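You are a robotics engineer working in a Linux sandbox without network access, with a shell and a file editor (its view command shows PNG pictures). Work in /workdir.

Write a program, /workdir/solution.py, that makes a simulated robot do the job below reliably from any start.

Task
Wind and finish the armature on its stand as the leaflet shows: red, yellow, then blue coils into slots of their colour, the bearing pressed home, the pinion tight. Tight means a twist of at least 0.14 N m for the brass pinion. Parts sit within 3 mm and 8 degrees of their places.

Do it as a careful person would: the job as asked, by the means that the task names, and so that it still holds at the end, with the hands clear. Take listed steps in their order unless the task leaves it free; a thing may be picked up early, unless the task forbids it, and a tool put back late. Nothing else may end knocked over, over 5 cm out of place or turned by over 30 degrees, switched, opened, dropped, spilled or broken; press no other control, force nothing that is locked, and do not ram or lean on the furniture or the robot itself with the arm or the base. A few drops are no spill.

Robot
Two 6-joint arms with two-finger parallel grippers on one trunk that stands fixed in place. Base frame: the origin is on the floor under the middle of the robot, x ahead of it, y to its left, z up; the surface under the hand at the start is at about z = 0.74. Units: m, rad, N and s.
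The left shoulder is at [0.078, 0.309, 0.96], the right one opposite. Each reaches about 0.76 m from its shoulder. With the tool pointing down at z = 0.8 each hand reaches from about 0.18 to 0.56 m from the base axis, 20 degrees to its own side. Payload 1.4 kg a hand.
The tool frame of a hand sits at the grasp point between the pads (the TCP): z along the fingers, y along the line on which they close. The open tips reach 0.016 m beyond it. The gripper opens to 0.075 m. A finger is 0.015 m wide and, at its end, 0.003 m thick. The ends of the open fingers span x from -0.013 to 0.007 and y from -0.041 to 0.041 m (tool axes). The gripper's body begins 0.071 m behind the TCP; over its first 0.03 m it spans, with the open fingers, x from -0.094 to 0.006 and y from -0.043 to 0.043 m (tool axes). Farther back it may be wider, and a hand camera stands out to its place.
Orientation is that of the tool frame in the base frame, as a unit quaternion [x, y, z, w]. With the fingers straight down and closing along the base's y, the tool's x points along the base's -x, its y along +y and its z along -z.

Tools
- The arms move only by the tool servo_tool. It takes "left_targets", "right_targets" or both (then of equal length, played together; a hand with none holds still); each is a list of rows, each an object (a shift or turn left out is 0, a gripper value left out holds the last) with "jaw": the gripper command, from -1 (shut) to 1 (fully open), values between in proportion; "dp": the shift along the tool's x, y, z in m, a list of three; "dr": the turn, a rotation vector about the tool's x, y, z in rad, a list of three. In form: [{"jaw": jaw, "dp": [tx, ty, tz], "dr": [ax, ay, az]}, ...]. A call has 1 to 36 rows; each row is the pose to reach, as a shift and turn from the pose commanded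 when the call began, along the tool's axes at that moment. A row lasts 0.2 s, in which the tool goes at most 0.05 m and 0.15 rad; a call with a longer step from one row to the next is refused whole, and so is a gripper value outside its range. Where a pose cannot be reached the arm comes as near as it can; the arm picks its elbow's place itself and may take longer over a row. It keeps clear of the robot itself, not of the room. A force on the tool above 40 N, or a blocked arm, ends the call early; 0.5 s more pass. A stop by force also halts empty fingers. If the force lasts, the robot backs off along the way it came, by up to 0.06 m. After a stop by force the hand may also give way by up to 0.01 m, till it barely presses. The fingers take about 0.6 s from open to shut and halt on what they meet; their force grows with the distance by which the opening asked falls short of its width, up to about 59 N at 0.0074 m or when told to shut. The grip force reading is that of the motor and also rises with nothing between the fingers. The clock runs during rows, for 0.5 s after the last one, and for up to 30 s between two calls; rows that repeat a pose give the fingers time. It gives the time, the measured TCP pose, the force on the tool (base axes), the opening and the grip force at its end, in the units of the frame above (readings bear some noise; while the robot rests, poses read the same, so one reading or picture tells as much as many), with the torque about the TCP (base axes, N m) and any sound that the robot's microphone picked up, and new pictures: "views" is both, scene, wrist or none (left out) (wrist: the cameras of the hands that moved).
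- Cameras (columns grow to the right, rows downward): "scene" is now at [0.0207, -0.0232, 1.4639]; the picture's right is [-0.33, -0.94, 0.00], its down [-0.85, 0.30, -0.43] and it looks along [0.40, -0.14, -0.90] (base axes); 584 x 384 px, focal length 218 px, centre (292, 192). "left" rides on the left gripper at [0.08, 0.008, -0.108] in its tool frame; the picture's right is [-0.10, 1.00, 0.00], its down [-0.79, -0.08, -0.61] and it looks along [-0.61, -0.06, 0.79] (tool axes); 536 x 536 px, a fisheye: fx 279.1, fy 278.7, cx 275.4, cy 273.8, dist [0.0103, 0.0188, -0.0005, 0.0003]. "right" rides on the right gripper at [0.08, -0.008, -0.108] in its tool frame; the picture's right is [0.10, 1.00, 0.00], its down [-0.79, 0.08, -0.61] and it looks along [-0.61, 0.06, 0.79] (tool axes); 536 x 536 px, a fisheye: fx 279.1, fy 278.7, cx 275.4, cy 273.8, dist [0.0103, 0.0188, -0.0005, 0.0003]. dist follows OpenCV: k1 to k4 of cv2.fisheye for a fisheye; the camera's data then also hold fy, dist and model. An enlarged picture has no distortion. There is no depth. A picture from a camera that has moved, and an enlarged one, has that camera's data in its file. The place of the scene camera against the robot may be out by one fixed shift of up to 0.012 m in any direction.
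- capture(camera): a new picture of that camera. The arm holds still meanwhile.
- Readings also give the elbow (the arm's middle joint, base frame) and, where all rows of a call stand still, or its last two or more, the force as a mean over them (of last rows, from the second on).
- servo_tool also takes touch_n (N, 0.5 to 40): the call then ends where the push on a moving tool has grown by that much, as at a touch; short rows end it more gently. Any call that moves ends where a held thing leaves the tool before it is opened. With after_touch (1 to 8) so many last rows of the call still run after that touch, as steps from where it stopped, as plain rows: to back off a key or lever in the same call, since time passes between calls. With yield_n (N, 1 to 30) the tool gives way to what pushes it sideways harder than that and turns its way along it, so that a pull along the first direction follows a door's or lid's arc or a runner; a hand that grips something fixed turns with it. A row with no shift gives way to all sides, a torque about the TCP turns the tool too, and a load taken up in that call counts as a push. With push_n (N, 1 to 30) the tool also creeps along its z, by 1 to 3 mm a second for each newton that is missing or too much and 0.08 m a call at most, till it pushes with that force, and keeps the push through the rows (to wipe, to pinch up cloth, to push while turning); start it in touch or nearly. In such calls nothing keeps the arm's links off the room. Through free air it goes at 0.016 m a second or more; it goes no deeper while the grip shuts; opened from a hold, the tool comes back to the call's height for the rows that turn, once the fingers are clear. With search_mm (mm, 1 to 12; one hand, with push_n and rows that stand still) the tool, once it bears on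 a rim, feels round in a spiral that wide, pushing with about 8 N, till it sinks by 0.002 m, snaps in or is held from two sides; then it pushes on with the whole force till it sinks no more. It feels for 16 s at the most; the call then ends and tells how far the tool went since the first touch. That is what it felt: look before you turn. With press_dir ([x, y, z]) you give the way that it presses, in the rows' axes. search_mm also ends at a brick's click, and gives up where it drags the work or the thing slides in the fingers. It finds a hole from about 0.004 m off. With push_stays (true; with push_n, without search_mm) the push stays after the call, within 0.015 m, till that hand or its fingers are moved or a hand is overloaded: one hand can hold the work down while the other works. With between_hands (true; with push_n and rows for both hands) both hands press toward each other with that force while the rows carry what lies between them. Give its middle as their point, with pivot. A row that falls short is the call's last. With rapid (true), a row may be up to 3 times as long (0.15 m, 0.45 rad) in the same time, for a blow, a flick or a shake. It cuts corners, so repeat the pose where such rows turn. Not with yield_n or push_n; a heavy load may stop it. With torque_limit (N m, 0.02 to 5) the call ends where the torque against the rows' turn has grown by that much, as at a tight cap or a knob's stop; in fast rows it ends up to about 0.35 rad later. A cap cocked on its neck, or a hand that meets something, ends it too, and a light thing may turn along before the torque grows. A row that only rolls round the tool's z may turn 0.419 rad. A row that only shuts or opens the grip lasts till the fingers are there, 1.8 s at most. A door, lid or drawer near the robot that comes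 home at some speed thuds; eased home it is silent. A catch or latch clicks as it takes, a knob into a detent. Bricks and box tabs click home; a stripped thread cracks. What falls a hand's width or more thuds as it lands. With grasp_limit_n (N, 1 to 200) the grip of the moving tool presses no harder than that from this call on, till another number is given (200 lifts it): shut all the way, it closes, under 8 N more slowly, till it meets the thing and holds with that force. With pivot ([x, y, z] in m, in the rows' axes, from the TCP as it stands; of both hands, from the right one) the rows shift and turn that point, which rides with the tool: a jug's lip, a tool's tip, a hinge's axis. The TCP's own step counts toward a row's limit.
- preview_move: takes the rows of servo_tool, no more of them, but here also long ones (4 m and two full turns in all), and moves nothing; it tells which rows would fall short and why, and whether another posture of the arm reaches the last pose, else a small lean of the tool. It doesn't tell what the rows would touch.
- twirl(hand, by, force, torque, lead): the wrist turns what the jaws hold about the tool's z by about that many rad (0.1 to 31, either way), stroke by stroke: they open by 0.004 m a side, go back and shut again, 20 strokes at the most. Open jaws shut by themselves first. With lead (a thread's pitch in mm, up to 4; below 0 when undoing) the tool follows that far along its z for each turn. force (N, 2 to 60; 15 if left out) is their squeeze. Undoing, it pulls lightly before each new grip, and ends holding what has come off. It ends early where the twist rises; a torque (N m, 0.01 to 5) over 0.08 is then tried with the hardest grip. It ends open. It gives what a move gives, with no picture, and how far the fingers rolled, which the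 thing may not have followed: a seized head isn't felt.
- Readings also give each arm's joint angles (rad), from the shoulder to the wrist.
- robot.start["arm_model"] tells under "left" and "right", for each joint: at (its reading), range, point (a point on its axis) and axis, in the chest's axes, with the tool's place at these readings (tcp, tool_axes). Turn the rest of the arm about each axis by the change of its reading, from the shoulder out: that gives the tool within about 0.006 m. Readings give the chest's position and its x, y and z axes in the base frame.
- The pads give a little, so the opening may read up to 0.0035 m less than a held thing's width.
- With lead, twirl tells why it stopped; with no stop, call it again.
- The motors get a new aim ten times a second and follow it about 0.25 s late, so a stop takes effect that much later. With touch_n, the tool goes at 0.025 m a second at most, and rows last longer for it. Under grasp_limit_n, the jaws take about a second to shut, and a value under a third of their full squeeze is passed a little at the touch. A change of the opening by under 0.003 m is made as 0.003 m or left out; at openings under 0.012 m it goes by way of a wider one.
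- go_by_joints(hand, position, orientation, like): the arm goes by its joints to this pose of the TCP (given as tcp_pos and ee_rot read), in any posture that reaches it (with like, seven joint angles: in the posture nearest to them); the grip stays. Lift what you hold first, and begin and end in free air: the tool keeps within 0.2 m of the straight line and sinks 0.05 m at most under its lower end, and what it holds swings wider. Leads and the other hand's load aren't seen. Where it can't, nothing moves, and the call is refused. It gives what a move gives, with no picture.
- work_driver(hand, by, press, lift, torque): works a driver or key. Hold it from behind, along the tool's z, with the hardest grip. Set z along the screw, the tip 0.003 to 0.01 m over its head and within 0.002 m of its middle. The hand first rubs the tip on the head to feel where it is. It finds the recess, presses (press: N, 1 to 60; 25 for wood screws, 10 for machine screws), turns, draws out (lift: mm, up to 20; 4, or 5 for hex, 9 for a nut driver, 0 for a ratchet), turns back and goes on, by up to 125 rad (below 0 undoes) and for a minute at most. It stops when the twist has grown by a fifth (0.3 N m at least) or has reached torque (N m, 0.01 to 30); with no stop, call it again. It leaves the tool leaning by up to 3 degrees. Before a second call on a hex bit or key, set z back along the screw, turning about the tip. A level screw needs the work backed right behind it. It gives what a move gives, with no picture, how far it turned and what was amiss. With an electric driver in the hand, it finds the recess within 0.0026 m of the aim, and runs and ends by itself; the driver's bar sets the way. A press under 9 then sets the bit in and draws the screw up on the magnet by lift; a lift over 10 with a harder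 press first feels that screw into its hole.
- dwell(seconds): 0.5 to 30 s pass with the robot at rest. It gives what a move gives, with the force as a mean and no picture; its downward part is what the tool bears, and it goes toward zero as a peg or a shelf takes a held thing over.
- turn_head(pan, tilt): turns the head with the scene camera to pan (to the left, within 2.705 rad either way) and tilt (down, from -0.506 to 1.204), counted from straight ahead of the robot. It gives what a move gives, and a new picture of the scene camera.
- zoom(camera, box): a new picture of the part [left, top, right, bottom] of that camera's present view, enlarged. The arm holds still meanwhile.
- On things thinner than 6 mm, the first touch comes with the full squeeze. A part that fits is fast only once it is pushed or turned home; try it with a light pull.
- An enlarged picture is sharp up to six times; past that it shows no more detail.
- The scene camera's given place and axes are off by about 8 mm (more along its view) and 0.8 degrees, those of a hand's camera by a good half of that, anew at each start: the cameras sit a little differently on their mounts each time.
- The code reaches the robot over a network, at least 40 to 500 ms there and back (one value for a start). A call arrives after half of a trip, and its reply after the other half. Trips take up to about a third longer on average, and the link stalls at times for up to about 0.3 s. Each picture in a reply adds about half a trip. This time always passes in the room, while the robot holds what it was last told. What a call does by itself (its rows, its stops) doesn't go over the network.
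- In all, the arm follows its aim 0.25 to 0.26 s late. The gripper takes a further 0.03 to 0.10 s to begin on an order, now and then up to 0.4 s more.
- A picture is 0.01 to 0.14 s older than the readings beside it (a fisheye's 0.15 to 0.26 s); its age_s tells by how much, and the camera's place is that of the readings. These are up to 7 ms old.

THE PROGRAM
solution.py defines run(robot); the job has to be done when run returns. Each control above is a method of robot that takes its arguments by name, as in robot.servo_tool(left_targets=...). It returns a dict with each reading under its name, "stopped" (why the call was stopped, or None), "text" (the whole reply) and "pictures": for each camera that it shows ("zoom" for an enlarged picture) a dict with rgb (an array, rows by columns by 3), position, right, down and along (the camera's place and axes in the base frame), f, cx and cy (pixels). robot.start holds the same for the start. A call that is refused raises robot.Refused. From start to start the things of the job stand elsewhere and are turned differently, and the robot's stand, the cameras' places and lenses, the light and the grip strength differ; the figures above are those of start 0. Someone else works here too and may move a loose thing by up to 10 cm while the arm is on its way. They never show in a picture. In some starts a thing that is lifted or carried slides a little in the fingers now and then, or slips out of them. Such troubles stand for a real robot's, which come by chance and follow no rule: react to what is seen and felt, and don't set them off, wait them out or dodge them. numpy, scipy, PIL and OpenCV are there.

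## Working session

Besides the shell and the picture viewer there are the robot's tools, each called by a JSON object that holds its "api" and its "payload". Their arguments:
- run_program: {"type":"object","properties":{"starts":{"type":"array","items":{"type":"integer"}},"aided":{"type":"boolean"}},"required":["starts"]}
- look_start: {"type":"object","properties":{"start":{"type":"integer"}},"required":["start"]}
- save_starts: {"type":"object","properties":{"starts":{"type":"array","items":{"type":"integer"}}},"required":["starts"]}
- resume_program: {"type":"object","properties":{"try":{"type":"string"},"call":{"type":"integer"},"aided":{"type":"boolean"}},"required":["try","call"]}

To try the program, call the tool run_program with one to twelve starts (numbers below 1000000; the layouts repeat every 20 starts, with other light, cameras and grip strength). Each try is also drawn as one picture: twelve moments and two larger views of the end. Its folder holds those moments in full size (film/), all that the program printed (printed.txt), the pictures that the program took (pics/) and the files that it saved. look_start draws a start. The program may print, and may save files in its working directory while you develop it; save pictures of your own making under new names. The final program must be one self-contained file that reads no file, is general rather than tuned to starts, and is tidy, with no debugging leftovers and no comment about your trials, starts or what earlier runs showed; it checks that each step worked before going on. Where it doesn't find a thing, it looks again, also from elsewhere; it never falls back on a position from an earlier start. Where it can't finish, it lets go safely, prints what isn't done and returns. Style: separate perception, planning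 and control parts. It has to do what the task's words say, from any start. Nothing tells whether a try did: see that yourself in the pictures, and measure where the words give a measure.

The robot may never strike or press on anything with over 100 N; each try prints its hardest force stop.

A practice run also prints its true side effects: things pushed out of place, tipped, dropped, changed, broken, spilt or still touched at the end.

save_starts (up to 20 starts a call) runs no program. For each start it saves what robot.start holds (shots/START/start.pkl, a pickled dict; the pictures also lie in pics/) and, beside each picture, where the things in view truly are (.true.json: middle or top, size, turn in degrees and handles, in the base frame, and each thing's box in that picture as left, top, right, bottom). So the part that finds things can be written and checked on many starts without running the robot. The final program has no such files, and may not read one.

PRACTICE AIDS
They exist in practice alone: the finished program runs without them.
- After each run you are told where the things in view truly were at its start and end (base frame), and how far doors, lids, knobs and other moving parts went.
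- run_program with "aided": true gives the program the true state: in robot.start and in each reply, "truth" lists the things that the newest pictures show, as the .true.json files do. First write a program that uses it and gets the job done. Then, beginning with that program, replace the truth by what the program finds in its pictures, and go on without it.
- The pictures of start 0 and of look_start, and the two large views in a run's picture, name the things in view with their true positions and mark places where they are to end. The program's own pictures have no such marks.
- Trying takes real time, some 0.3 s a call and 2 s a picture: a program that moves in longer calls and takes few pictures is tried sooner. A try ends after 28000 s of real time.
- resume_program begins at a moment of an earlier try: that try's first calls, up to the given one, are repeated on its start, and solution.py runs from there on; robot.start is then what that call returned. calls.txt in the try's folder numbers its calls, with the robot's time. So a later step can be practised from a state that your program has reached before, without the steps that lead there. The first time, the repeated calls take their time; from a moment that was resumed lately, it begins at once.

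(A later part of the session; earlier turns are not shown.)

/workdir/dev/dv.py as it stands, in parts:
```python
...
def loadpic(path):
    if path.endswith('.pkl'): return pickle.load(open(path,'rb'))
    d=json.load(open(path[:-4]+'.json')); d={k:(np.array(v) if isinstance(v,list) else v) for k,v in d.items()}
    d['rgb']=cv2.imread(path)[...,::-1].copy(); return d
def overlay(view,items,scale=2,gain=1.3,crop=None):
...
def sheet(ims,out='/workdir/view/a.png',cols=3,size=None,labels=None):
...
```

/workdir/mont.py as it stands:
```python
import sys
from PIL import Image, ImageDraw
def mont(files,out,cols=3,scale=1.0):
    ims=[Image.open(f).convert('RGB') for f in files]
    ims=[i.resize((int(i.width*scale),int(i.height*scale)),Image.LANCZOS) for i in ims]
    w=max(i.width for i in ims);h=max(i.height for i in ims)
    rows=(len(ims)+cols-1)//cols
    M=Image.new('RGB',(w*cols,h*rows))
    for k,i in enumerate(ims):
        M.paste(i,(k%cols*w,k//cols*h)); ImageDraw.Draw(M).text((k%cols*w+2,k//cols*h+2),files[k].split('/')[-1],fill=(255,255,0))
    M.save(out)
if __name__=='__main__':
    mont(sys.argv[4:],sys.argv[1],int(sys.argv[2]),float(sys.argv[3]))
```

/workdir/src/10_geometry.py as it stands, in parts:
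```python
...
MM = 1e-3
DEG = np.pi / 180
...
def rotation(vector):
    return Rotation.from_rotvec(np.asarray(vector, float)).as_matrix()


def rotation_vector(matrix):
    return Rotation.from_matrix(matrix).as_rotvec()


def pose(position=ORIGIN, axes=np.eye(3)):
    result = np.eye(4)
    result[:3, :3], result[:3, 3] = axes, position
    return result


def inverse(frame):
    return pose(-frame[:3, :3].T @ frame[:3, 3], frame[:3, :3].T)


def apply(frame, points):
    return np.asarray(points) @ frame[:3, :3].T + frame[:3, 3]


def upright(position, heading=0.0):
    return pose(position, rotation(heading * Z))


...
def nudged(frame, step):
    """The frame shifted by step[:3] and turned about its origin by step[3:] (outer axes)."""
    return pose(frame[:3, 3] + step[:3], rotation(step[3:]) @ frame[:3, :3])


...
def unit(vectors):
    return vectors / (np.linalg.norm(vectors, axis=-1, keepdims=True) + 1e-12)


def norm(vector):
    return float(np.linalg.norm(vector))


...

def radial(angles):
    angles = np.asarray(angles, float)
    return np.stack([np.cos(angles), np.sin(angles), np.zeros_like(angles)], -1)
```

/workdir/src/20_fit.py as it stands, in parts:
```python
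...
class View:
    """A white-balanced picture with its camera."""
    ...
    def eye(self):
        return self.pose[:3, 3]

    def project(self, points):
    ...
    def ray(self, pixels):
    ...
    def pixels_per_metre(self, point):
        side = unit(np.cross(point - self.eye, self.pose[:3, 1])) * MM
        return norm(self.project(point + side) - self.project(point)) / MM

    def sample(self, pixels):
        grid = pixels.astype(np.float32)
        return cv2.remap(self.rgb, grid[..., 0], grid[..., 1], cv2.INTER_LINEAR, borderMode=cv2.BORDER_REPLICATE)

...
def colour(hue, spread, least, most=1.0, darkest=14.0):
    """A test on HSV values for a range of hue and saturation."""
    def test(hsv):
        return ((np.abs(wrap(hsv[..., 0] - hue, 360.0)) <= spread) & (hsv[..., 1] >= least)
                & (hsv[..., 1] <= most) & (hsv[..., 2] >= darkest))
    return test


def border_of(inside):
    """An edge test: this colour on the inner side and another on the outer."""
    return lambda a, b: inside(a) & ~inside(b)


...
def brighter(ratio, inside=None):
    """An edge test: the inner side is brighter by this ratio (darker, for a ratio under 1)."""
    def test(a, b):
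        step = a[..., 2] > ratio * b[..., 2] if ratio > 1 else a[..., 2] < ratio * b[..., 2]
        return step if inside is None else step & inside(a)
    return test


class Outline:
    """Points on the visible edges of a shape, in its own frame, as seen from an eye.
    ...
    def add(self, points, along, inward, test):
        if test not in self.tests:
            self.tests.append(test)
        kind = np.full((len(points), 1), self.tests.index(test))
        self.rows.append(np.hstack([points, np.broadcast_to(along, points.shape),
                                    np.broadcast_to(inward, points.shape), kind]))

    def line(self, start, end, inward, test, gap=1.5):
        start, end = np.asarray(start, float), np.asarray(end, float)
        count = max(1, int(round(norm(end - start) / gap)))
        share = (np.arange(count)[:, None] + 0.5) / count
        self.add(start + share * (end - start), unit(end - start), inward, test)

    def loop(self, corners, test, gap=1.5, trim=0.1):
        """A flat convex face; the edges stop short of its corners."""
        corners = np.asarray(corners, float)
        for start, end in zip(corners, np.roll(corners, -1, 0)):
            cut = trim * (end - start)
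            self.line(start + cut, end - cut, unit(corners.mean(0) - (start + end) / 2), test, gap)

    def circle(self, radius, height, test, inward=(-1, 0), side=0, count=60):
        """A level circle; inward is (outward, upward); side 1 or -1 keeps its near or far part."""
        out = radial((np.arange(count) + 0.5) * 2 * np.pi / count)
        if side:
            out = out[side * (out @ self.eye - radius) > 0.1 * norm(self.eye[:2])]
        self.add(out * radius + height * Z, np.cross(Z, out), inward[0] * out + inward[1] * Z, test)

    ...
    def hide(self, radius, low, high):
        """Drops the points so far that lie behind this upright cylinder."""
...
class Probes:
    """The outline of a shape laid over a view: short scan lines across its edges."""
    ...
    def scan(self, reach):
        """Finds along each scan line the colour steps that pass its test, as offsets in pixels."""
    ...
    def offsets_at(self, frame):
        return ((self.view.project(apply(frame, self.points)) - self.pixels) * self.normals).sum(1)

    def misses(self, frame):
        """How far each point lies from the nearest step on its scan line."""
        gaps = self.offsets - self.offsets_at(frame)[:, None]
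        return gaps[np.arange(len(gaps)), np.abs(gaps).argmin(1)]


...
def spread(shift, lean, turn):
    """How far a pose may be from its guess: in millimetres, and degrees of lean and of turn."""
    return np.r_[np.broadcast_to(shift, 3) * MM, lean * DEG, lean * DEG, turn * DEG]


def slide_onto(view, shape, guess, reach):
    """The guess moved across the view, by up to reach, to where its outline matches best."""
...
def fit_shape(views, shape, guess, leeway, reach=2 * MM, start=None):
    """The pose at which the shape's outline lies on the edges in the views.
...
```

View /workdir/view/a.png

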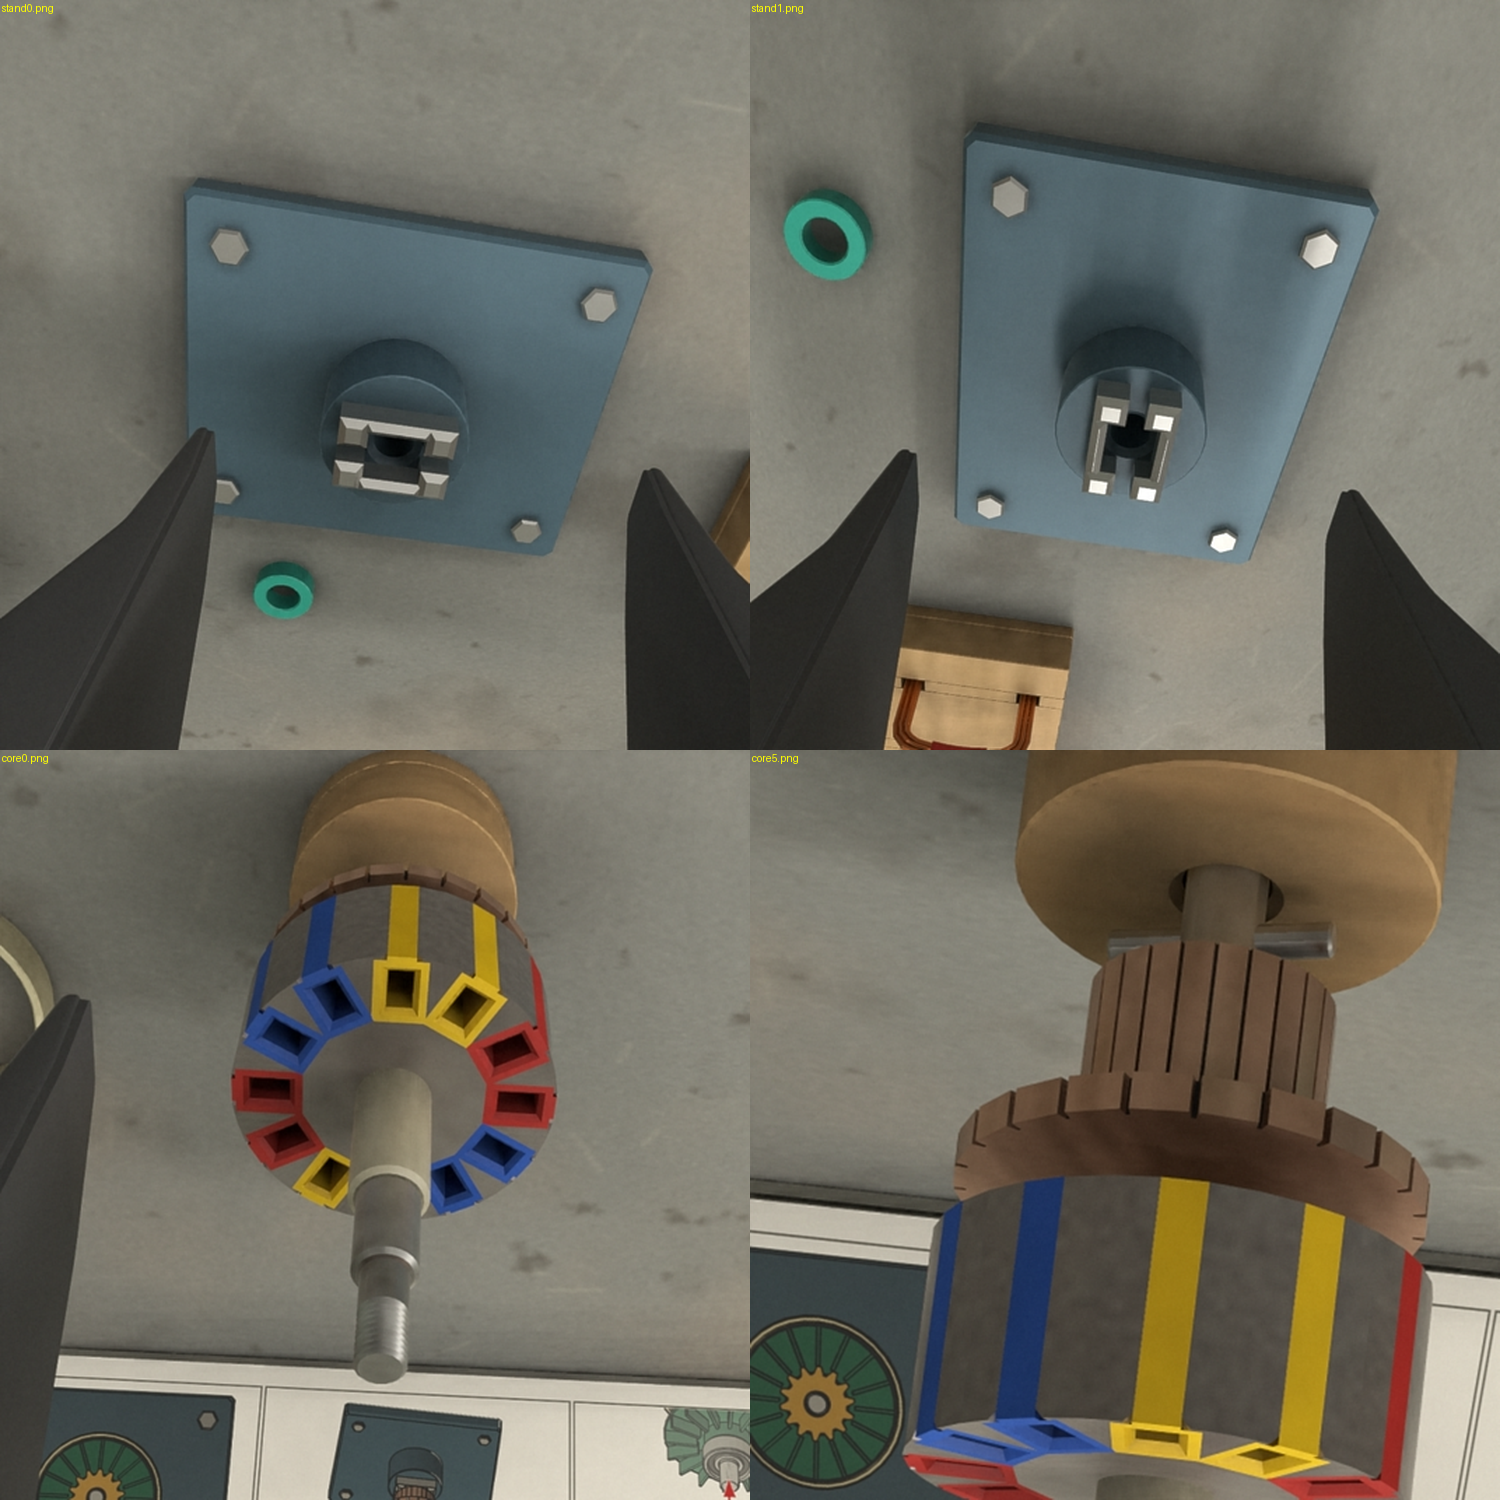

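```bash
cd /workdir; python3 - <<'E'
s=open('src/20_fit.py').read()
s=s.replace('''    def circle(self, radius''','''    def prism(self, corners, low, high, test, gap=1.5):
        """The silhouette of an upright prism over these corners, which run anticlockwise."""
        corners = np.c_[np.asarray(corners, float), np.zeros(len(corners))]
        for start, end in zip(corners, np.roll(corners, -1, 0)):
            out, cut = np.cross(end - start, Z), 0.08 * (end - start)
            near = out @ (self.eye - start) > 0
            level = (low if near else high) * Z
            self.line(start + cut + level, end - cut + level, Z if near else -unit(out), test, gap)

    def circle(self, radius''')
s=s.replace('''def radial(''','''def radial(''')
open('src/20_fit.py','w').write(s)
s=open('src/10_geometry.py').read()
s=s.rstrip()+'''


def rectangle(half_x, half_y):
    return np.array([[half_x, half_y], [-half_x, half_y], [-half_x, -half_y], [half_x, -half_y]])


'''
open('src/10_geometry.py','w').write(s)
E
cat > dev/cal.py <<'E'
exec(open('/workdir/dev/dv.py').read())
def calibrate(views,make,P,free,frames,iters=6,reach=1.5*MM,lee=None,sig=2.0):
    lee=spread(20,10,10) if lee is None else lee
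    P0=dict(P)
    for it in range(iters):
        rr=reach*(1 if it<iters/2 else 0.4)
        frames=[fit_shape([v],make(P),f,lee,rr).pose for v,f in zip(views,frames)]
        n=len(free); A=np.eye(n)/sig**2; b=np.array([(P0[k]-P[k])/sig**2 for k in free])*0
        for v,f in zip(views,frames):
            pr=Probes(v,make(P),f); w=max(2.5,rr*v.pixels_per_metre(f[:3,3])); pr.scan(int(w)+2); m=pr.misses(f)
            W=np.maximum(1-(m/w)**2,0)**2
            Jp=np.column_stack([(pr.offsets_at(nudged(f,1e-5*e))-pr.offsets_at(f))/1e-5 for e in np.eye(6)])
            Jd=[]
            for k in free:
                for eps in (1e-3,-1e-3,1e-5,-1e-5):
                    Q=dict(P);Q[k]+=eps; q=Probes(v,make(Q),f)
                    if len(q.pixels)==len(pr.pixels) and np.abs(q.pixels-pr.pixels).max()<0.1: break
                Jd.append(((q.pixels-pr.pixels)*pr.normals).sum(1)/eps)
            Jd=np.column_stack(Jd)
            H=Jp.T@(W[:,None]*Jp)+np.kron(np.eye(2),f[:3,:3])@np.diag(1/lee**2)@np.kron(np.eye(2),f[:3,:3]).T; C=Jd.T@(W[:,None]*Jp); Hi=np.linalg.inv(H)
            A+=Jd.T@(W[:,None]*Jd)-C@Hi@C.T; b+=Jd.T@(W*m)-C@Hi@(Jp.T@(W*m))
        d=np.linalg.solve(A,b)
        for k,x in zip(free,d): P[k]+=x
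    sd=np.sqrt(np.diag(np.linalg.inv(A)))
    print({k:'%.2f+-%.2f'%(P[k],s*0.4) for k,s in zip(free,sd)})
    fits=[fit_shape([v],make(P),f,lee,reach*0.4) for v,f in zip(views,frames)]
    for f in fits: print(f.pose[:3,3]*1e3,np.degrees(rotation_vector(f.pose[:3,:3])),'%.2f'%f.share,f.doubt[:3]*1e3,np.degrees(f.doubt[3:]))
    return [f.pose for f in fits]
def measure(view,frame,uv,plane='side'):
    """pixel -> (radius,z) on the plane through the axis facing the eye"""
    F=inverse(frame); e=apply(F,view.eye); d=view.ray(np.array(uv,float))@F[:3,:3].T
    if plane=='side':
        n=unit(np.r_[e[:2],0]); p=e-d*(e@n)/(d@n); return np.array([p@np.cross(Z,n),p[2]])*1e3
    p=e+d*(plane*MM-e[2])/d[2]; return p*1e3
W0=np.array([135.,134,123])
E
cat > dev/cal1.py <<'E'
exec(open('/workdir/dev/cal.py').read())
SB=colour(203,22,0.17,0.75)
plate=border_of(SB); bolt=lambda a,b: ~SB(a)&SB(b)
def make(P):
    def shape(eye):
        o=Outline(eye)
        o.prism(rectangle(P['hx'],P['hy']),0,P['T'],plate,3)
        for c in rectangle(P['bx'],P['by']):
            o.prism(c+P['br']*radial(np.arange(6)*np.pi/3+np.pi/2)[:,:2],P['T'],P['bh'],bolt,1.7)
        o.hide(P['R'],0,P['H']+8)
        o.circle(P['R'],P['T'],brighter(0.9,SB),(0,1),1)
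        o.circle(P['R2'],P['H'],brighter(1.15,SB),(-1,0),1)
        for sx in (-1,1):
            if sx*o.eye[0]>P['kx']: o.line([sx*P['kx'],-P['ky']+1,P['H']],[sx*P['kx'],P['ky']-1,P['H']],Z,bolt)
            for sy in (-1,1):
                if (sx*o.eye[0]>P['kx'])!=(sy*o.eye[1]>P['ky']): o.line([sx*P['kx'],sy*P['ky'],P['H']+0.5],[sx*P['kx'],sy*P['ky'],P['H']+5],[-sx,-sy,0],bolt,0.7)
                if sy*o.eye[1]>P['ky']: o.line([sx*3,sy*P['ky'],P['H']],[sx*(P['kx']-0.5),sy*P['ky'],P['H']],Z,bolt,0.7)
        return o
    return shape
P=dict(hx=50,hy=60,T=8,bx=38,by=48,br=5,bh=11,R=18,R2=18,H=30,kx=8,ky=14)
views=[View(loadpic(f'runs/005_start0/stand{i}.pkl'),W0) for i in range(4)]+[View(loadpic(f),W0) for f in ('runs/004_start0/pics/004_zoom.png','runs/003_start0/pics/014_zoom.png')]
fr=[]
for v in views:
    g,s=slide_onto(v,make(P),upright([0.45,-0.1,0.74]),0.025); f=fit_shape([v],make(P),g,spread(20,6,6),6*MM); print(s,f.share); fr.append(f.pose)
fr=calibrate(views,make,P,[k for k in P if k!='hy'],fr,10,3*MM)
sheet([overlay(v,[(make(P),f)],crop=20) for v,f in zip(views,fr)],size=520)
pickle.dump(fr,open('dev/standfr.pkl','wb'))
E
python3 dev/cal1.py
```

```text
0.48274261674426866 0.6516393442622951
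0.47981301525734094 0.6460905349794238
0.47888102298803376 0.5952380952380952
0.4644633034864397 0.5738396624472574
0.4600029702510776 0.6184738955823293
0.7167807617247017 0.7310924369747899
{'hx': '49.67+-0.02', 'T': '14.15+-0.08', 'bx': '38.64+-0.02', 'by': '48.92+-0.02', 'br': '4.22+-0.02', 'bh': '17.36+-0.07', 'R': '20.44+-0.02', 'R2': '20.63+-0.03', 'H': '36.52+-0.08', 'kx': '10.70+-0.03', 'ky': '15.14+-0.02'}
[455.873 -94.658 737.5  ] [ 1.065  0.597 -3.119] 0.88 [0.093 0.055 0.152] [0.136 0.096 0.077]
[446.318 -96.431 738.226] [ 0.631  1.496 -2.483] 0.85 [0.05  0.091 0.141] [0.09  0.142 0.066]
[447.54  -92.794 738.654] [ 0.037  1.157 -2.984] 0.66 [0.097 0.073 0.232] [0.138 0.182 0.082]
[453.508 -91.735 737.165] [ 2.719  1.316 -2.108] 0.63 [0.209 0.142 0.132] [0.083 0.096 0.163]
[453.889 -93.267 737.55 ] [ 1.252  0.646 -2.783] 0.83 [0.082 0.041 0.113] [0.1   0.077 0.065]
[ 462.027 -106.005  719.281] [-0.225 -0.752 -0.674] 0.89 [0.605 0.206 1.075] [0.239 0.183 0.127]
```

View /workdir/view/a.png

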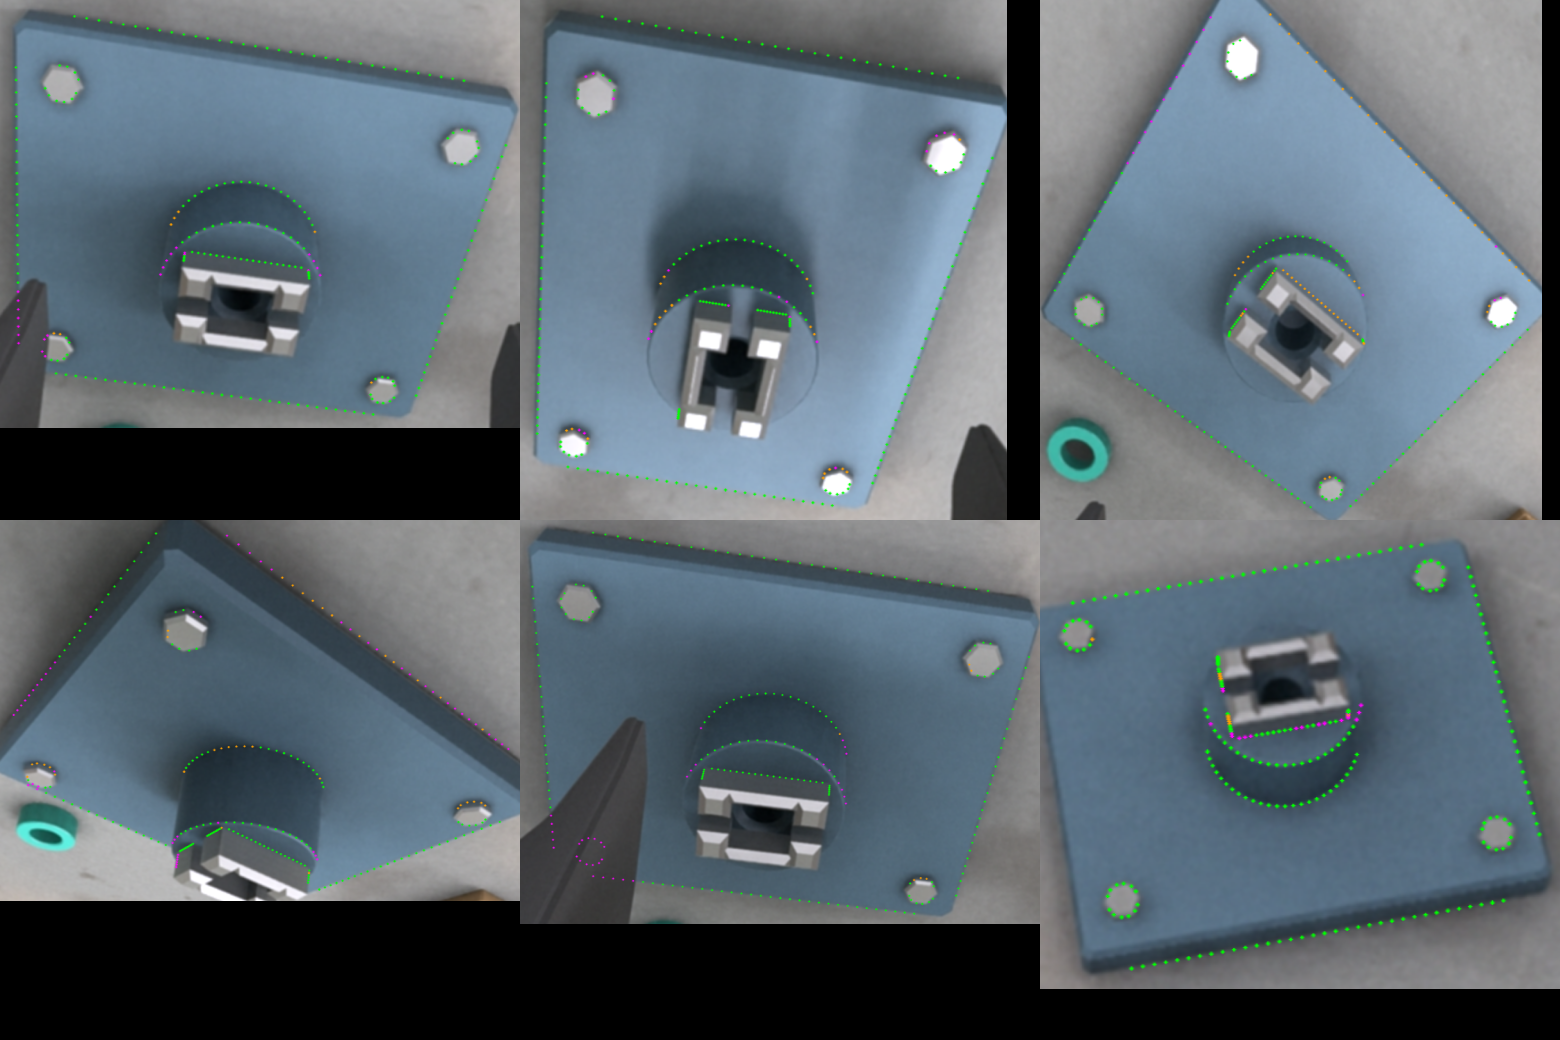

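```bash
cd /workdir; python3 - <<'E'
s=open('src/20_fit.py').read()
a=s.index('    def prism(self'); b=s.index('    def circle(self, radius')
s=s[:a]+'''    def silhouette(self, corners, test, count=60):
        """The rim of the convex body that these corners span."""
        middle = corners.mean(0)
        ahead = unit(middle - self.eye)
        side = unit(np.cross(ahead, Z + 0.01 * X))
        seen = (corners - self.eye) @ np.column_stack([side, np.cross(ahead, side), ahead])
        flat = (seen[:, :2] / seen[:, 2:] * 1e3).astype(np.float32)
        order = cv2.convexHull(flat, returnPoints=False).ravel()
        order = np.roll(order, -order.argmin())
        order = np.r_[order, order[0]]
        run = np.r_[0, np.cumsum(np.linalg.norm(np.diff(flat[order].astype(float), axis=0), axis=1))]
        spots = np.interp((np.arange(count) + 0.5) / count * run[-1], run, np.arange(len(order)))
        starts, ends = corners[order[spots.astype(int)]], corners[order[spots.astype(int) + 1]]
        points = starts + (spots % 1)[:, None] * (ends - starts)
        self.add(points, unit(ends - starts), unit(middle - points), test)

'''+s[b:]
open('src/20_fit.py','w').write(s)
s=open('src/10_geometry.py').read()
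s=s[:s.index('def rectangle')]+'''def rectangle(half_x, half_y, height=0.0):
    return np.array([[half_x, half_y, height], [-half_x, half_y, height],
                     [-half_x, -half_y, height], [half_x, -half_y, height]], float)


def rings(*profile, count=72):
    """The corners of a body of revolution, from its (radius, height) profile."""
    out = radial(np.arange(count) * 2 * np.pi / count)
    return np.vstack([out * radius + height * Z for radius, height in profile])


'''
open('src/10_geometry.py','w').write(s)
s=open('dev/cal.py').read()
s=s.replace("np.abs(q.pixels-pr.pixels).max()<0.1","np.abs(q.pixels-pr.pixels).max()<0.3").replace("(1e-3,-1e-3,1e-5,-1e-5)","(1e-2,-1e-2,1e-3,-1e-3,1e-4,-1e-4)").replace("Jd.append(((q.pixels-pr.pixels)*pr.normals).sum(1)/eps)","Jd.append(np.clip(((q.pixels-pr.pixels)*pr.normals).sum(1)/eps,-30,30))")
open('dev/cal.py','w').write(s)
E
cat > dev/cal1.py <<'E'
exec(open('/workdir/dev/cal.py').read())
SB=colour(203,22,0.17,0.75)
plate=border_of(SB); bolt=lambda a,b: ~SB(a)&SB(b)
def make(P):
    def shape(eye):
        o=Outline(eye)
        b=P['b']
        o.silhouette(np.vstack([rectangle(P['hx']-dx,P['hy']-dy,z) for dx,dy,z in ((b,b,0),(0,b,b),(b,0,b),(0,b,P['T']-b),(b,0,P['T']-b),(b,b,P['T']))]),plate,150)
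        for c in rectangle(P['bx'],P['by']):
            o.silhouette(c+rings((P['br'],P['T']),(P['br'],P['bh']-0.6),(P['br']-0.6,P['bh']),count=6)[:,[1,0,2]],bolt,18)
        o.hide(P['R'],0,P['H']+8)
        o.circle(P['R'],P['T'],brighter(0.9,SB),(0,1),1)
        o.circle(P['R'],P['H2'],brighter(1.15,SB),(-1,0),1)
        for sx in (-1,1):
            o.silhouette(np.vstack([rectangle((P['kx']-P['ki'])/2-c,P['ky']-c,z) for c,z in ((0,P['H']),(0,P['K']-2.5),(2.5,P['K']))])+sx*(P['kx']+P['ki'])/2*X,bolt,40)
        return o
    return shape
P=dict(hx=50,hy=60,b=2,T=14,bx=38,by=48,br=4.3,bh=17,R=20,H2=35.5,H=36,kx=10.5,ky=15,ki=2.5,K=45)
views=[View(loadpic(f'runs/005_start0/stand{i}.pkl'),W0) for i in range(4)]+[View(loadpic(f),W0) for f in ('runs/004_start0/pics/004_zoom.png','runs/003_start0/pics/014_zoom.png')]
fr=[]
for v in views:
    g,s=slide_onto(v,make(P),upright([0.45,-0.1,0.74]),0.025); f=fit_shape([v],make(P),g,spread(20,6,6),6*MM); print(s,f.share); fr.append(f.pose)
fr=calibrate(views,make,P,[k for k in P if k!='by'],fr,10,2*MM)
sheet([overlay(v,[(make(P),f)],crop=20) for v,f in zip(views,fr)],size=400,out='view/b.png')
E
python3 dev/cal1.py
cat > dev/cal2.py <<'E'
exec(open('/workdir/dev/cal.py').read())
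COL=[colour(0,14,0.45),colour(50,10,0.55),colour(222,14,0.45)]
BO=[border_of(c) for c in COL]; HO=[lambda a,b,c=c: c(b)&(a[...,2]<0.75*b[...,2]) for c in COL]
def make(P):
    def shape(eye):
        o=Outline(eye)
        for k in range(12):
            R=rotation((75+30*k)*DEG*Z); c=k//2%3; out=R[:,0]
            el=o.eye[2]/norm(o.eye)
            if el>0.25:
                for sy in (-1,1):
                    o.line(R@[P['ri']+3,sy*P['w'],0],R@[P['ro']-1.5,sy*P['w'],0],-sy*R[:,1],BO[c],1.3)
                o.line(R@[P['ri'],-3.5,0],R@[P['ri'],3.5,0],out,BO[c],1.3)
            if el>0.5: o.loop((rectangle(P['ha'],P['hb'],P['hz'])+P['rs']*X)@R.T,HO[c],1.5,0.15)
            if out@(o.eye-30*out)>0.3*norm(o.eye[:2]):
                for sy in (-1,1):
                    o.line(R@[P['R'],sy*P['sw'],-2],R@[P['R'],sy*P['sw'],P['low']+1],-sy*R[:,1],BO[c],2)
                o.line(R@[P['R'],-1.7,P['low']],R@[P['R'],1.7,P['low']],Z,BO[c],1)
        o.hide(7,0,70)
        return o
    return shape
P=dict(ri=17.5,ro=29.5,w=4.5,ha=3.5,hb=2.3,hz=-2,rs=23.5,R=30,sw=2.5,low=-26)
if __name__=='__main__':
    views=[View(loadpic(f'runs/005_start0/core{i}.pkl'),W0) for i in (0,1,2,3,5)]+[View(loadpic(f),W0) for f in ('runs/004_start0/pics/020_zoom.png','runs/004_start0/pics/012_zoom.png','runs/003_start0/pics/015_zoom.png')]
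    fr=[]
    for v in views:
        best=None
        for a in (12,16,20,24):
            g,s=slide_onto(v,make(P),upright([0.53,-0.26,0.84],a*DEG),0.02); f=fit_shape([v],make(P),g,spread(20,6,6),3*MM)
            if best is None or f.share>best.share: best=f
        print(best.share); fr.append(best.pose)
    fr=calibrate(views,make,P,[k for k in P if k not in ('R','ro')],fr,10,1.5*MM)
    sheet([overlay(v,[(make(P),f)],crop=20) for v,f in zip(views,fr)],size=400,cols=4)
    pickle.dump(fr,open('dev/corefr.pkl','wb'))
E
python3 dev/cal2.py; python3 mont.py view/a.png 1 1 view/b.png view/a.png
```

```text
0.40379365060243966 0.7749287749287749
0.5198372653624781 0.6837606837606838
0.4562570356663927 0.672514619883041
0.29532348933545033 0.4272151898734177
0.4229871752784033 0.6477272727272727
0.745133176345167 0.8764044943820225
{'hx': '49.75+-0.02', 'hy': '59.57+-0.02', 'b': '1.91+-0.05', 'T': '13.60+-0.07', 'bx': '37.95+-0.02', 'br': '4.20+-0.01', 'bh': '16.72+-0.05', 'R': '20.07+-0.02', 'H2': '34.94+-0.07', 'H': '35.18+-0.06', 'kx': '10.45+-0.02', 'ky': '14.91+-0.02', 'ki': '2.53+-0.03', 'K': '45.24+-0.06'}
[454.21  -94.821 741.739] [ 1.173  0.241 -3.096] 0.82 [0.077 0.049 0.129] [0.109 0.088 0.064]
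[446.949 -98.56  742.875] [ 1.067  0.906 -2.641] 0.73 [0.052 0.085 0.137] [0.093 0.11  0.062]
[446.55  -93.607 743.616] [ 0.541  1.471 -2.872] 0.67 [0.054 0.062 0.153] [0.122 0.113 0.051]
[451.294 -93.594 740.085] [ 3.067  1.343 -1.834] 0.48 [0.178 0.12  0.116] [0.088 0.096 0.102]
[451.733 -93.267 741.966] [ 1.208  0.323 -2.804] 0.73 [0.071 0.038 0.099] [0.089 0.072 0.056]
[ 453.804 -103.964  735.063] [ 0.136 -0.728 -0.565] 0.87 [0.394 0.108 0.691] [0.177 0.144 0.094]
0.6717171717171717
0.6802030456852792
0.6903073286052009
0.9703703703703703
1.0
0.6388888888888888
0.9703703703703703
0.795774647887324
{'ri': '16.84+-0.01', 'w': '4.83+-0.01', 'ha': '3.78+-0.01', 'hb': '2.37+-0.01', 'hz': '-1.14+-0.01', 'rs': '23.08+-0.01', 'sw': '2.53+-0.00', 'low': '-26.32+-0.04'}
[ 527.521 -257.417  842.989] [ 1.09   0.694 16.948] 0.98 [0.131 0.021 0.19 ] [0.123 0.133 0.067]
[ 525.309 -260.12   843.737] [ 1.039  1.029 17.155] 1.00 [0.088 0.107 0.176] [0.121 0.12  0.067]
[ 530.126 -254.036  843.733] [ 2.034 -0.091 17.619] 0.89 [0.172 0.032 0.115] [0.109 0.115 0.097]
[ 530.049 -254.645  841.685] [ 2.88  -0.021 18.573] 0.97 [0.42  0.103 0.39 ] [0.249 0.982 0.232]
[ 529.943 -254.729  841.819] [ 2.863 -0.217 18.518] 1.00 [0.18  0.043 0.154] [0.106 0.392 0.099]
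[ 527.053 -256.593  842.809] [ 1.164  0.735 16.962] 0.99 [0.102 0.018 0.17 ] [0.105 0.118 0.053]
[ 529.7   -257.35   841.103] [ 2.926 -0.13  18.416] 0.97 [0.369 0.103 0.343] [0.226 0.89  0.231]
[ 526.129 -265.044  839.295] [-0.164 -0.315 19.276] 0.86 [0.981 0.508 1.354] [0.286 0.311 0.164]
```

View /workdir/view/a.png

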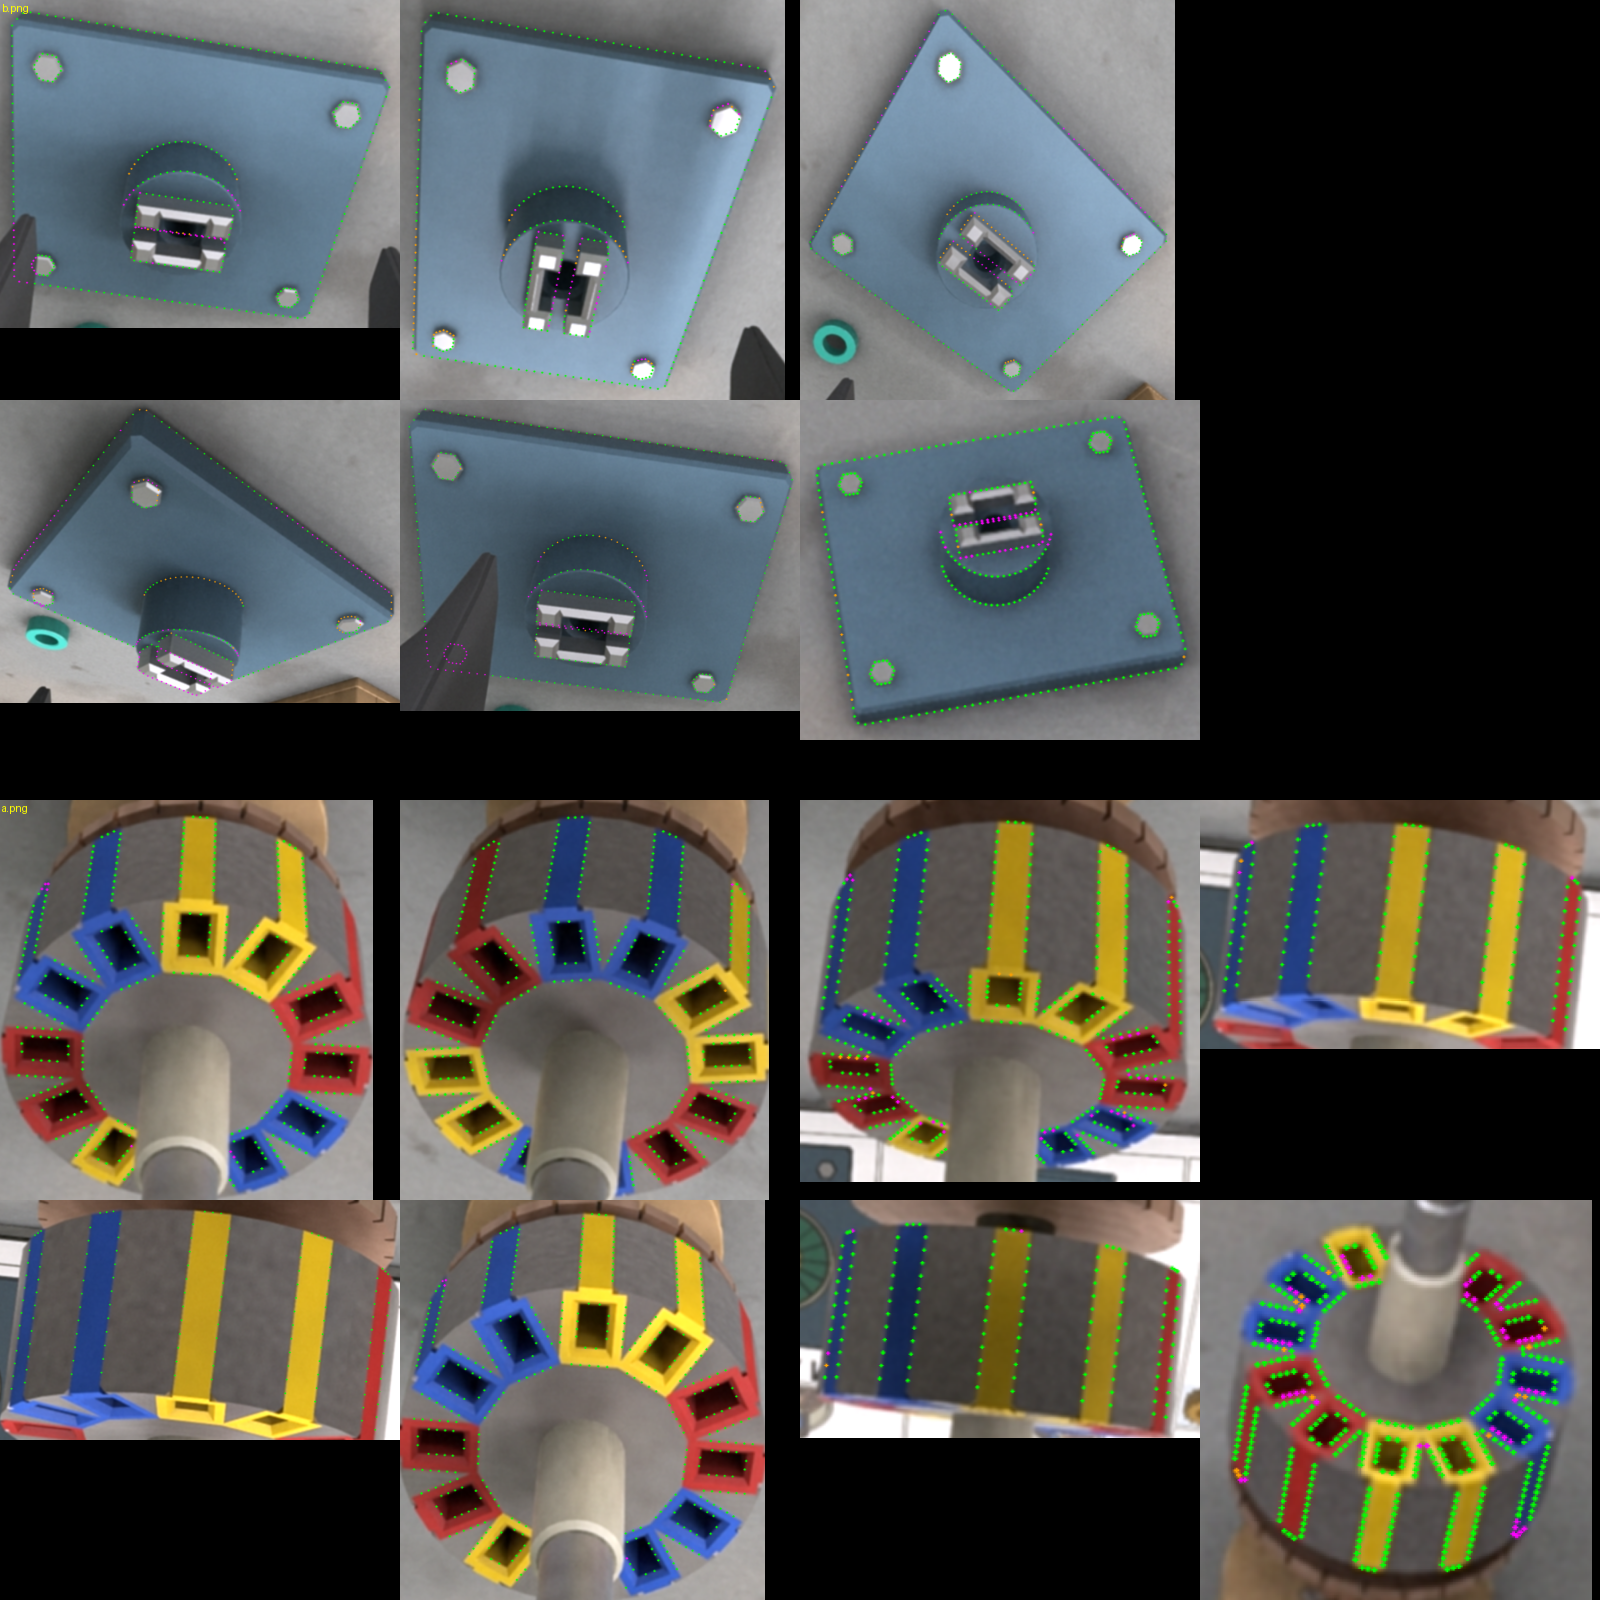

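```bash
cd /workdir; python3 - <<'E'
s=open('dev/cal1.py').read()
s=s.replace("((b,b,0),(0,b,b),(b,0,b),(0,b,P['T']-b),(b,0,P['T']-b),(b,b,P['T']))","((0,2.5,0),(2.5,0,0),(0,2.5,P['T']-P['b2']),(2.5,0,P['T']-P['b2']),(b,b,P['T']))")
a=s.index("        for sx in (-1,1):"); b=s.index("        return o")
s=s[:a]+"        o.silhouette(np.vstack([rectangle(P['kx']-c,P['ky']-c,z) for c,z in ((0,P['H']),(0,P['K']-2.5),(2.5,P['K']))]),bolt,50)\n"+s[b:]
s=s.replace("b=2,T=14","b=2,b2=2,T=12").replace("bh=17","bh=15").replace("H2=35.5,H=36","H2=33,H=33.5").replace("ki=2.5,K=45","K=43.5")
open('dev/cal1.py','w').write(s)
E
python3 dev/cal1.py
cat > dev/cal3.py <<'E'
exec(open('/workdir/dev/cal.py').read())
fr=pickle.load(open('dev/corefr.pkl','rb'))
def unwarp(v,f,z0,z1,half=34,s=9):
    F=inverse(f); e=apply(F,v.eye); n=unit(np.r_[e[:2],0]); side=np.cross(Z,n)
    a,z=np.meshgrid(np.arange(-half,half,1/s),np.arange(z1,z0,-1/s))
    im=np.clip(v.sample(v.project(apply(f,(a[...,None]*side+z[...,None]*Z)*MM)))*1.4,0,255).astype(np.uint8)
    for zz in range(int(np.ceil(z0/5))*5,int(z1),5):
        y=int((z1-zz)*s); cv2.line(im,(0,y),(18,y),(0,255,0)); cv2.putText(im,str(zz),(20,y+4),0,0.4,(0,255,0)); cv2.line(im,(half*s-4,y),(half*s+4,y),(0,255,0))
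        for aa in range(-30,31,5): cv2.circle(im,(int((aa+half)*s),y),1,(255,0,0),-1)
    return im
L=lambda n:View(loadpic('runs/005_start0/'+n+'.pkl'),W0)
sheet([unwarp(L('core4'),fr[3],-5,75,20,12),unwarp(View(loadpic('runs/004_start0/pics/013_zoom.png'),W0),fr[6],-80,0,34,12)],cols=2)
E
python3 dev/cal3.py
```

```text
0.45575894303293435 0.8473520249221184
0.508464297645361 0.7757009345794392
0.45823440326392295 0.7243589743589743
0.3382532002597427 0.49122807017543857
0.456538142126339 0.7142857142857143
0.7687593915116688 0.911042944785276
{'hx': '50.05+-0.02', 'hy': '59.95+-0.02', 'b': '1.76+-0.05', 'b2': '3.78+-0.08', 'T': '10.68+-0.06', 'bx': '37.92+-0.02', 'br': '4.20+-0.01', 'bh': '13.83+-0.06', 'R': '20.11+-0.02', 'H2': '32.12+-0.06', 'H': '32.34+-0.06', 'kx': '10.48+-0.02', 'ky': '14.89+-0.02', 'K': '42.22+-0.07'}
[454.117 -94.783 744.855] [ 1.355  0.293 -3.021] 0.89 [0.075 0.045 0.128] [0.106 0.093 0.062]
[446.806 -98.637 745.803] [ 0.849  1.215 -2.561] 0.74 [0.051 0.088 0.144] [0.094 0.116 0.06 ]
[446.839 -93.511 746.878] [ 0.876  1.067 -2.868] 0.74 [0.046 0.062 0.155] [0.123 0.117 0.05 ]
[450.486 -94.076 743.223] [ 2.749  1.511 -1.898] 0.58 [0.151 0.115 0.106] [0.082 0.088 0.09 ]
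[451.442 -93.289 745.141] [ 1.169  0.542 -2.808] 0.80 [0.072 0.035 0.1  ] [0.082 0.074 0.054]
[ 453.996 -104.071  737.793] [ 0.174 -1.112 -0.521] 0.93 [0.393 0.101 0.693] [0.173 0.158 0.093]
```

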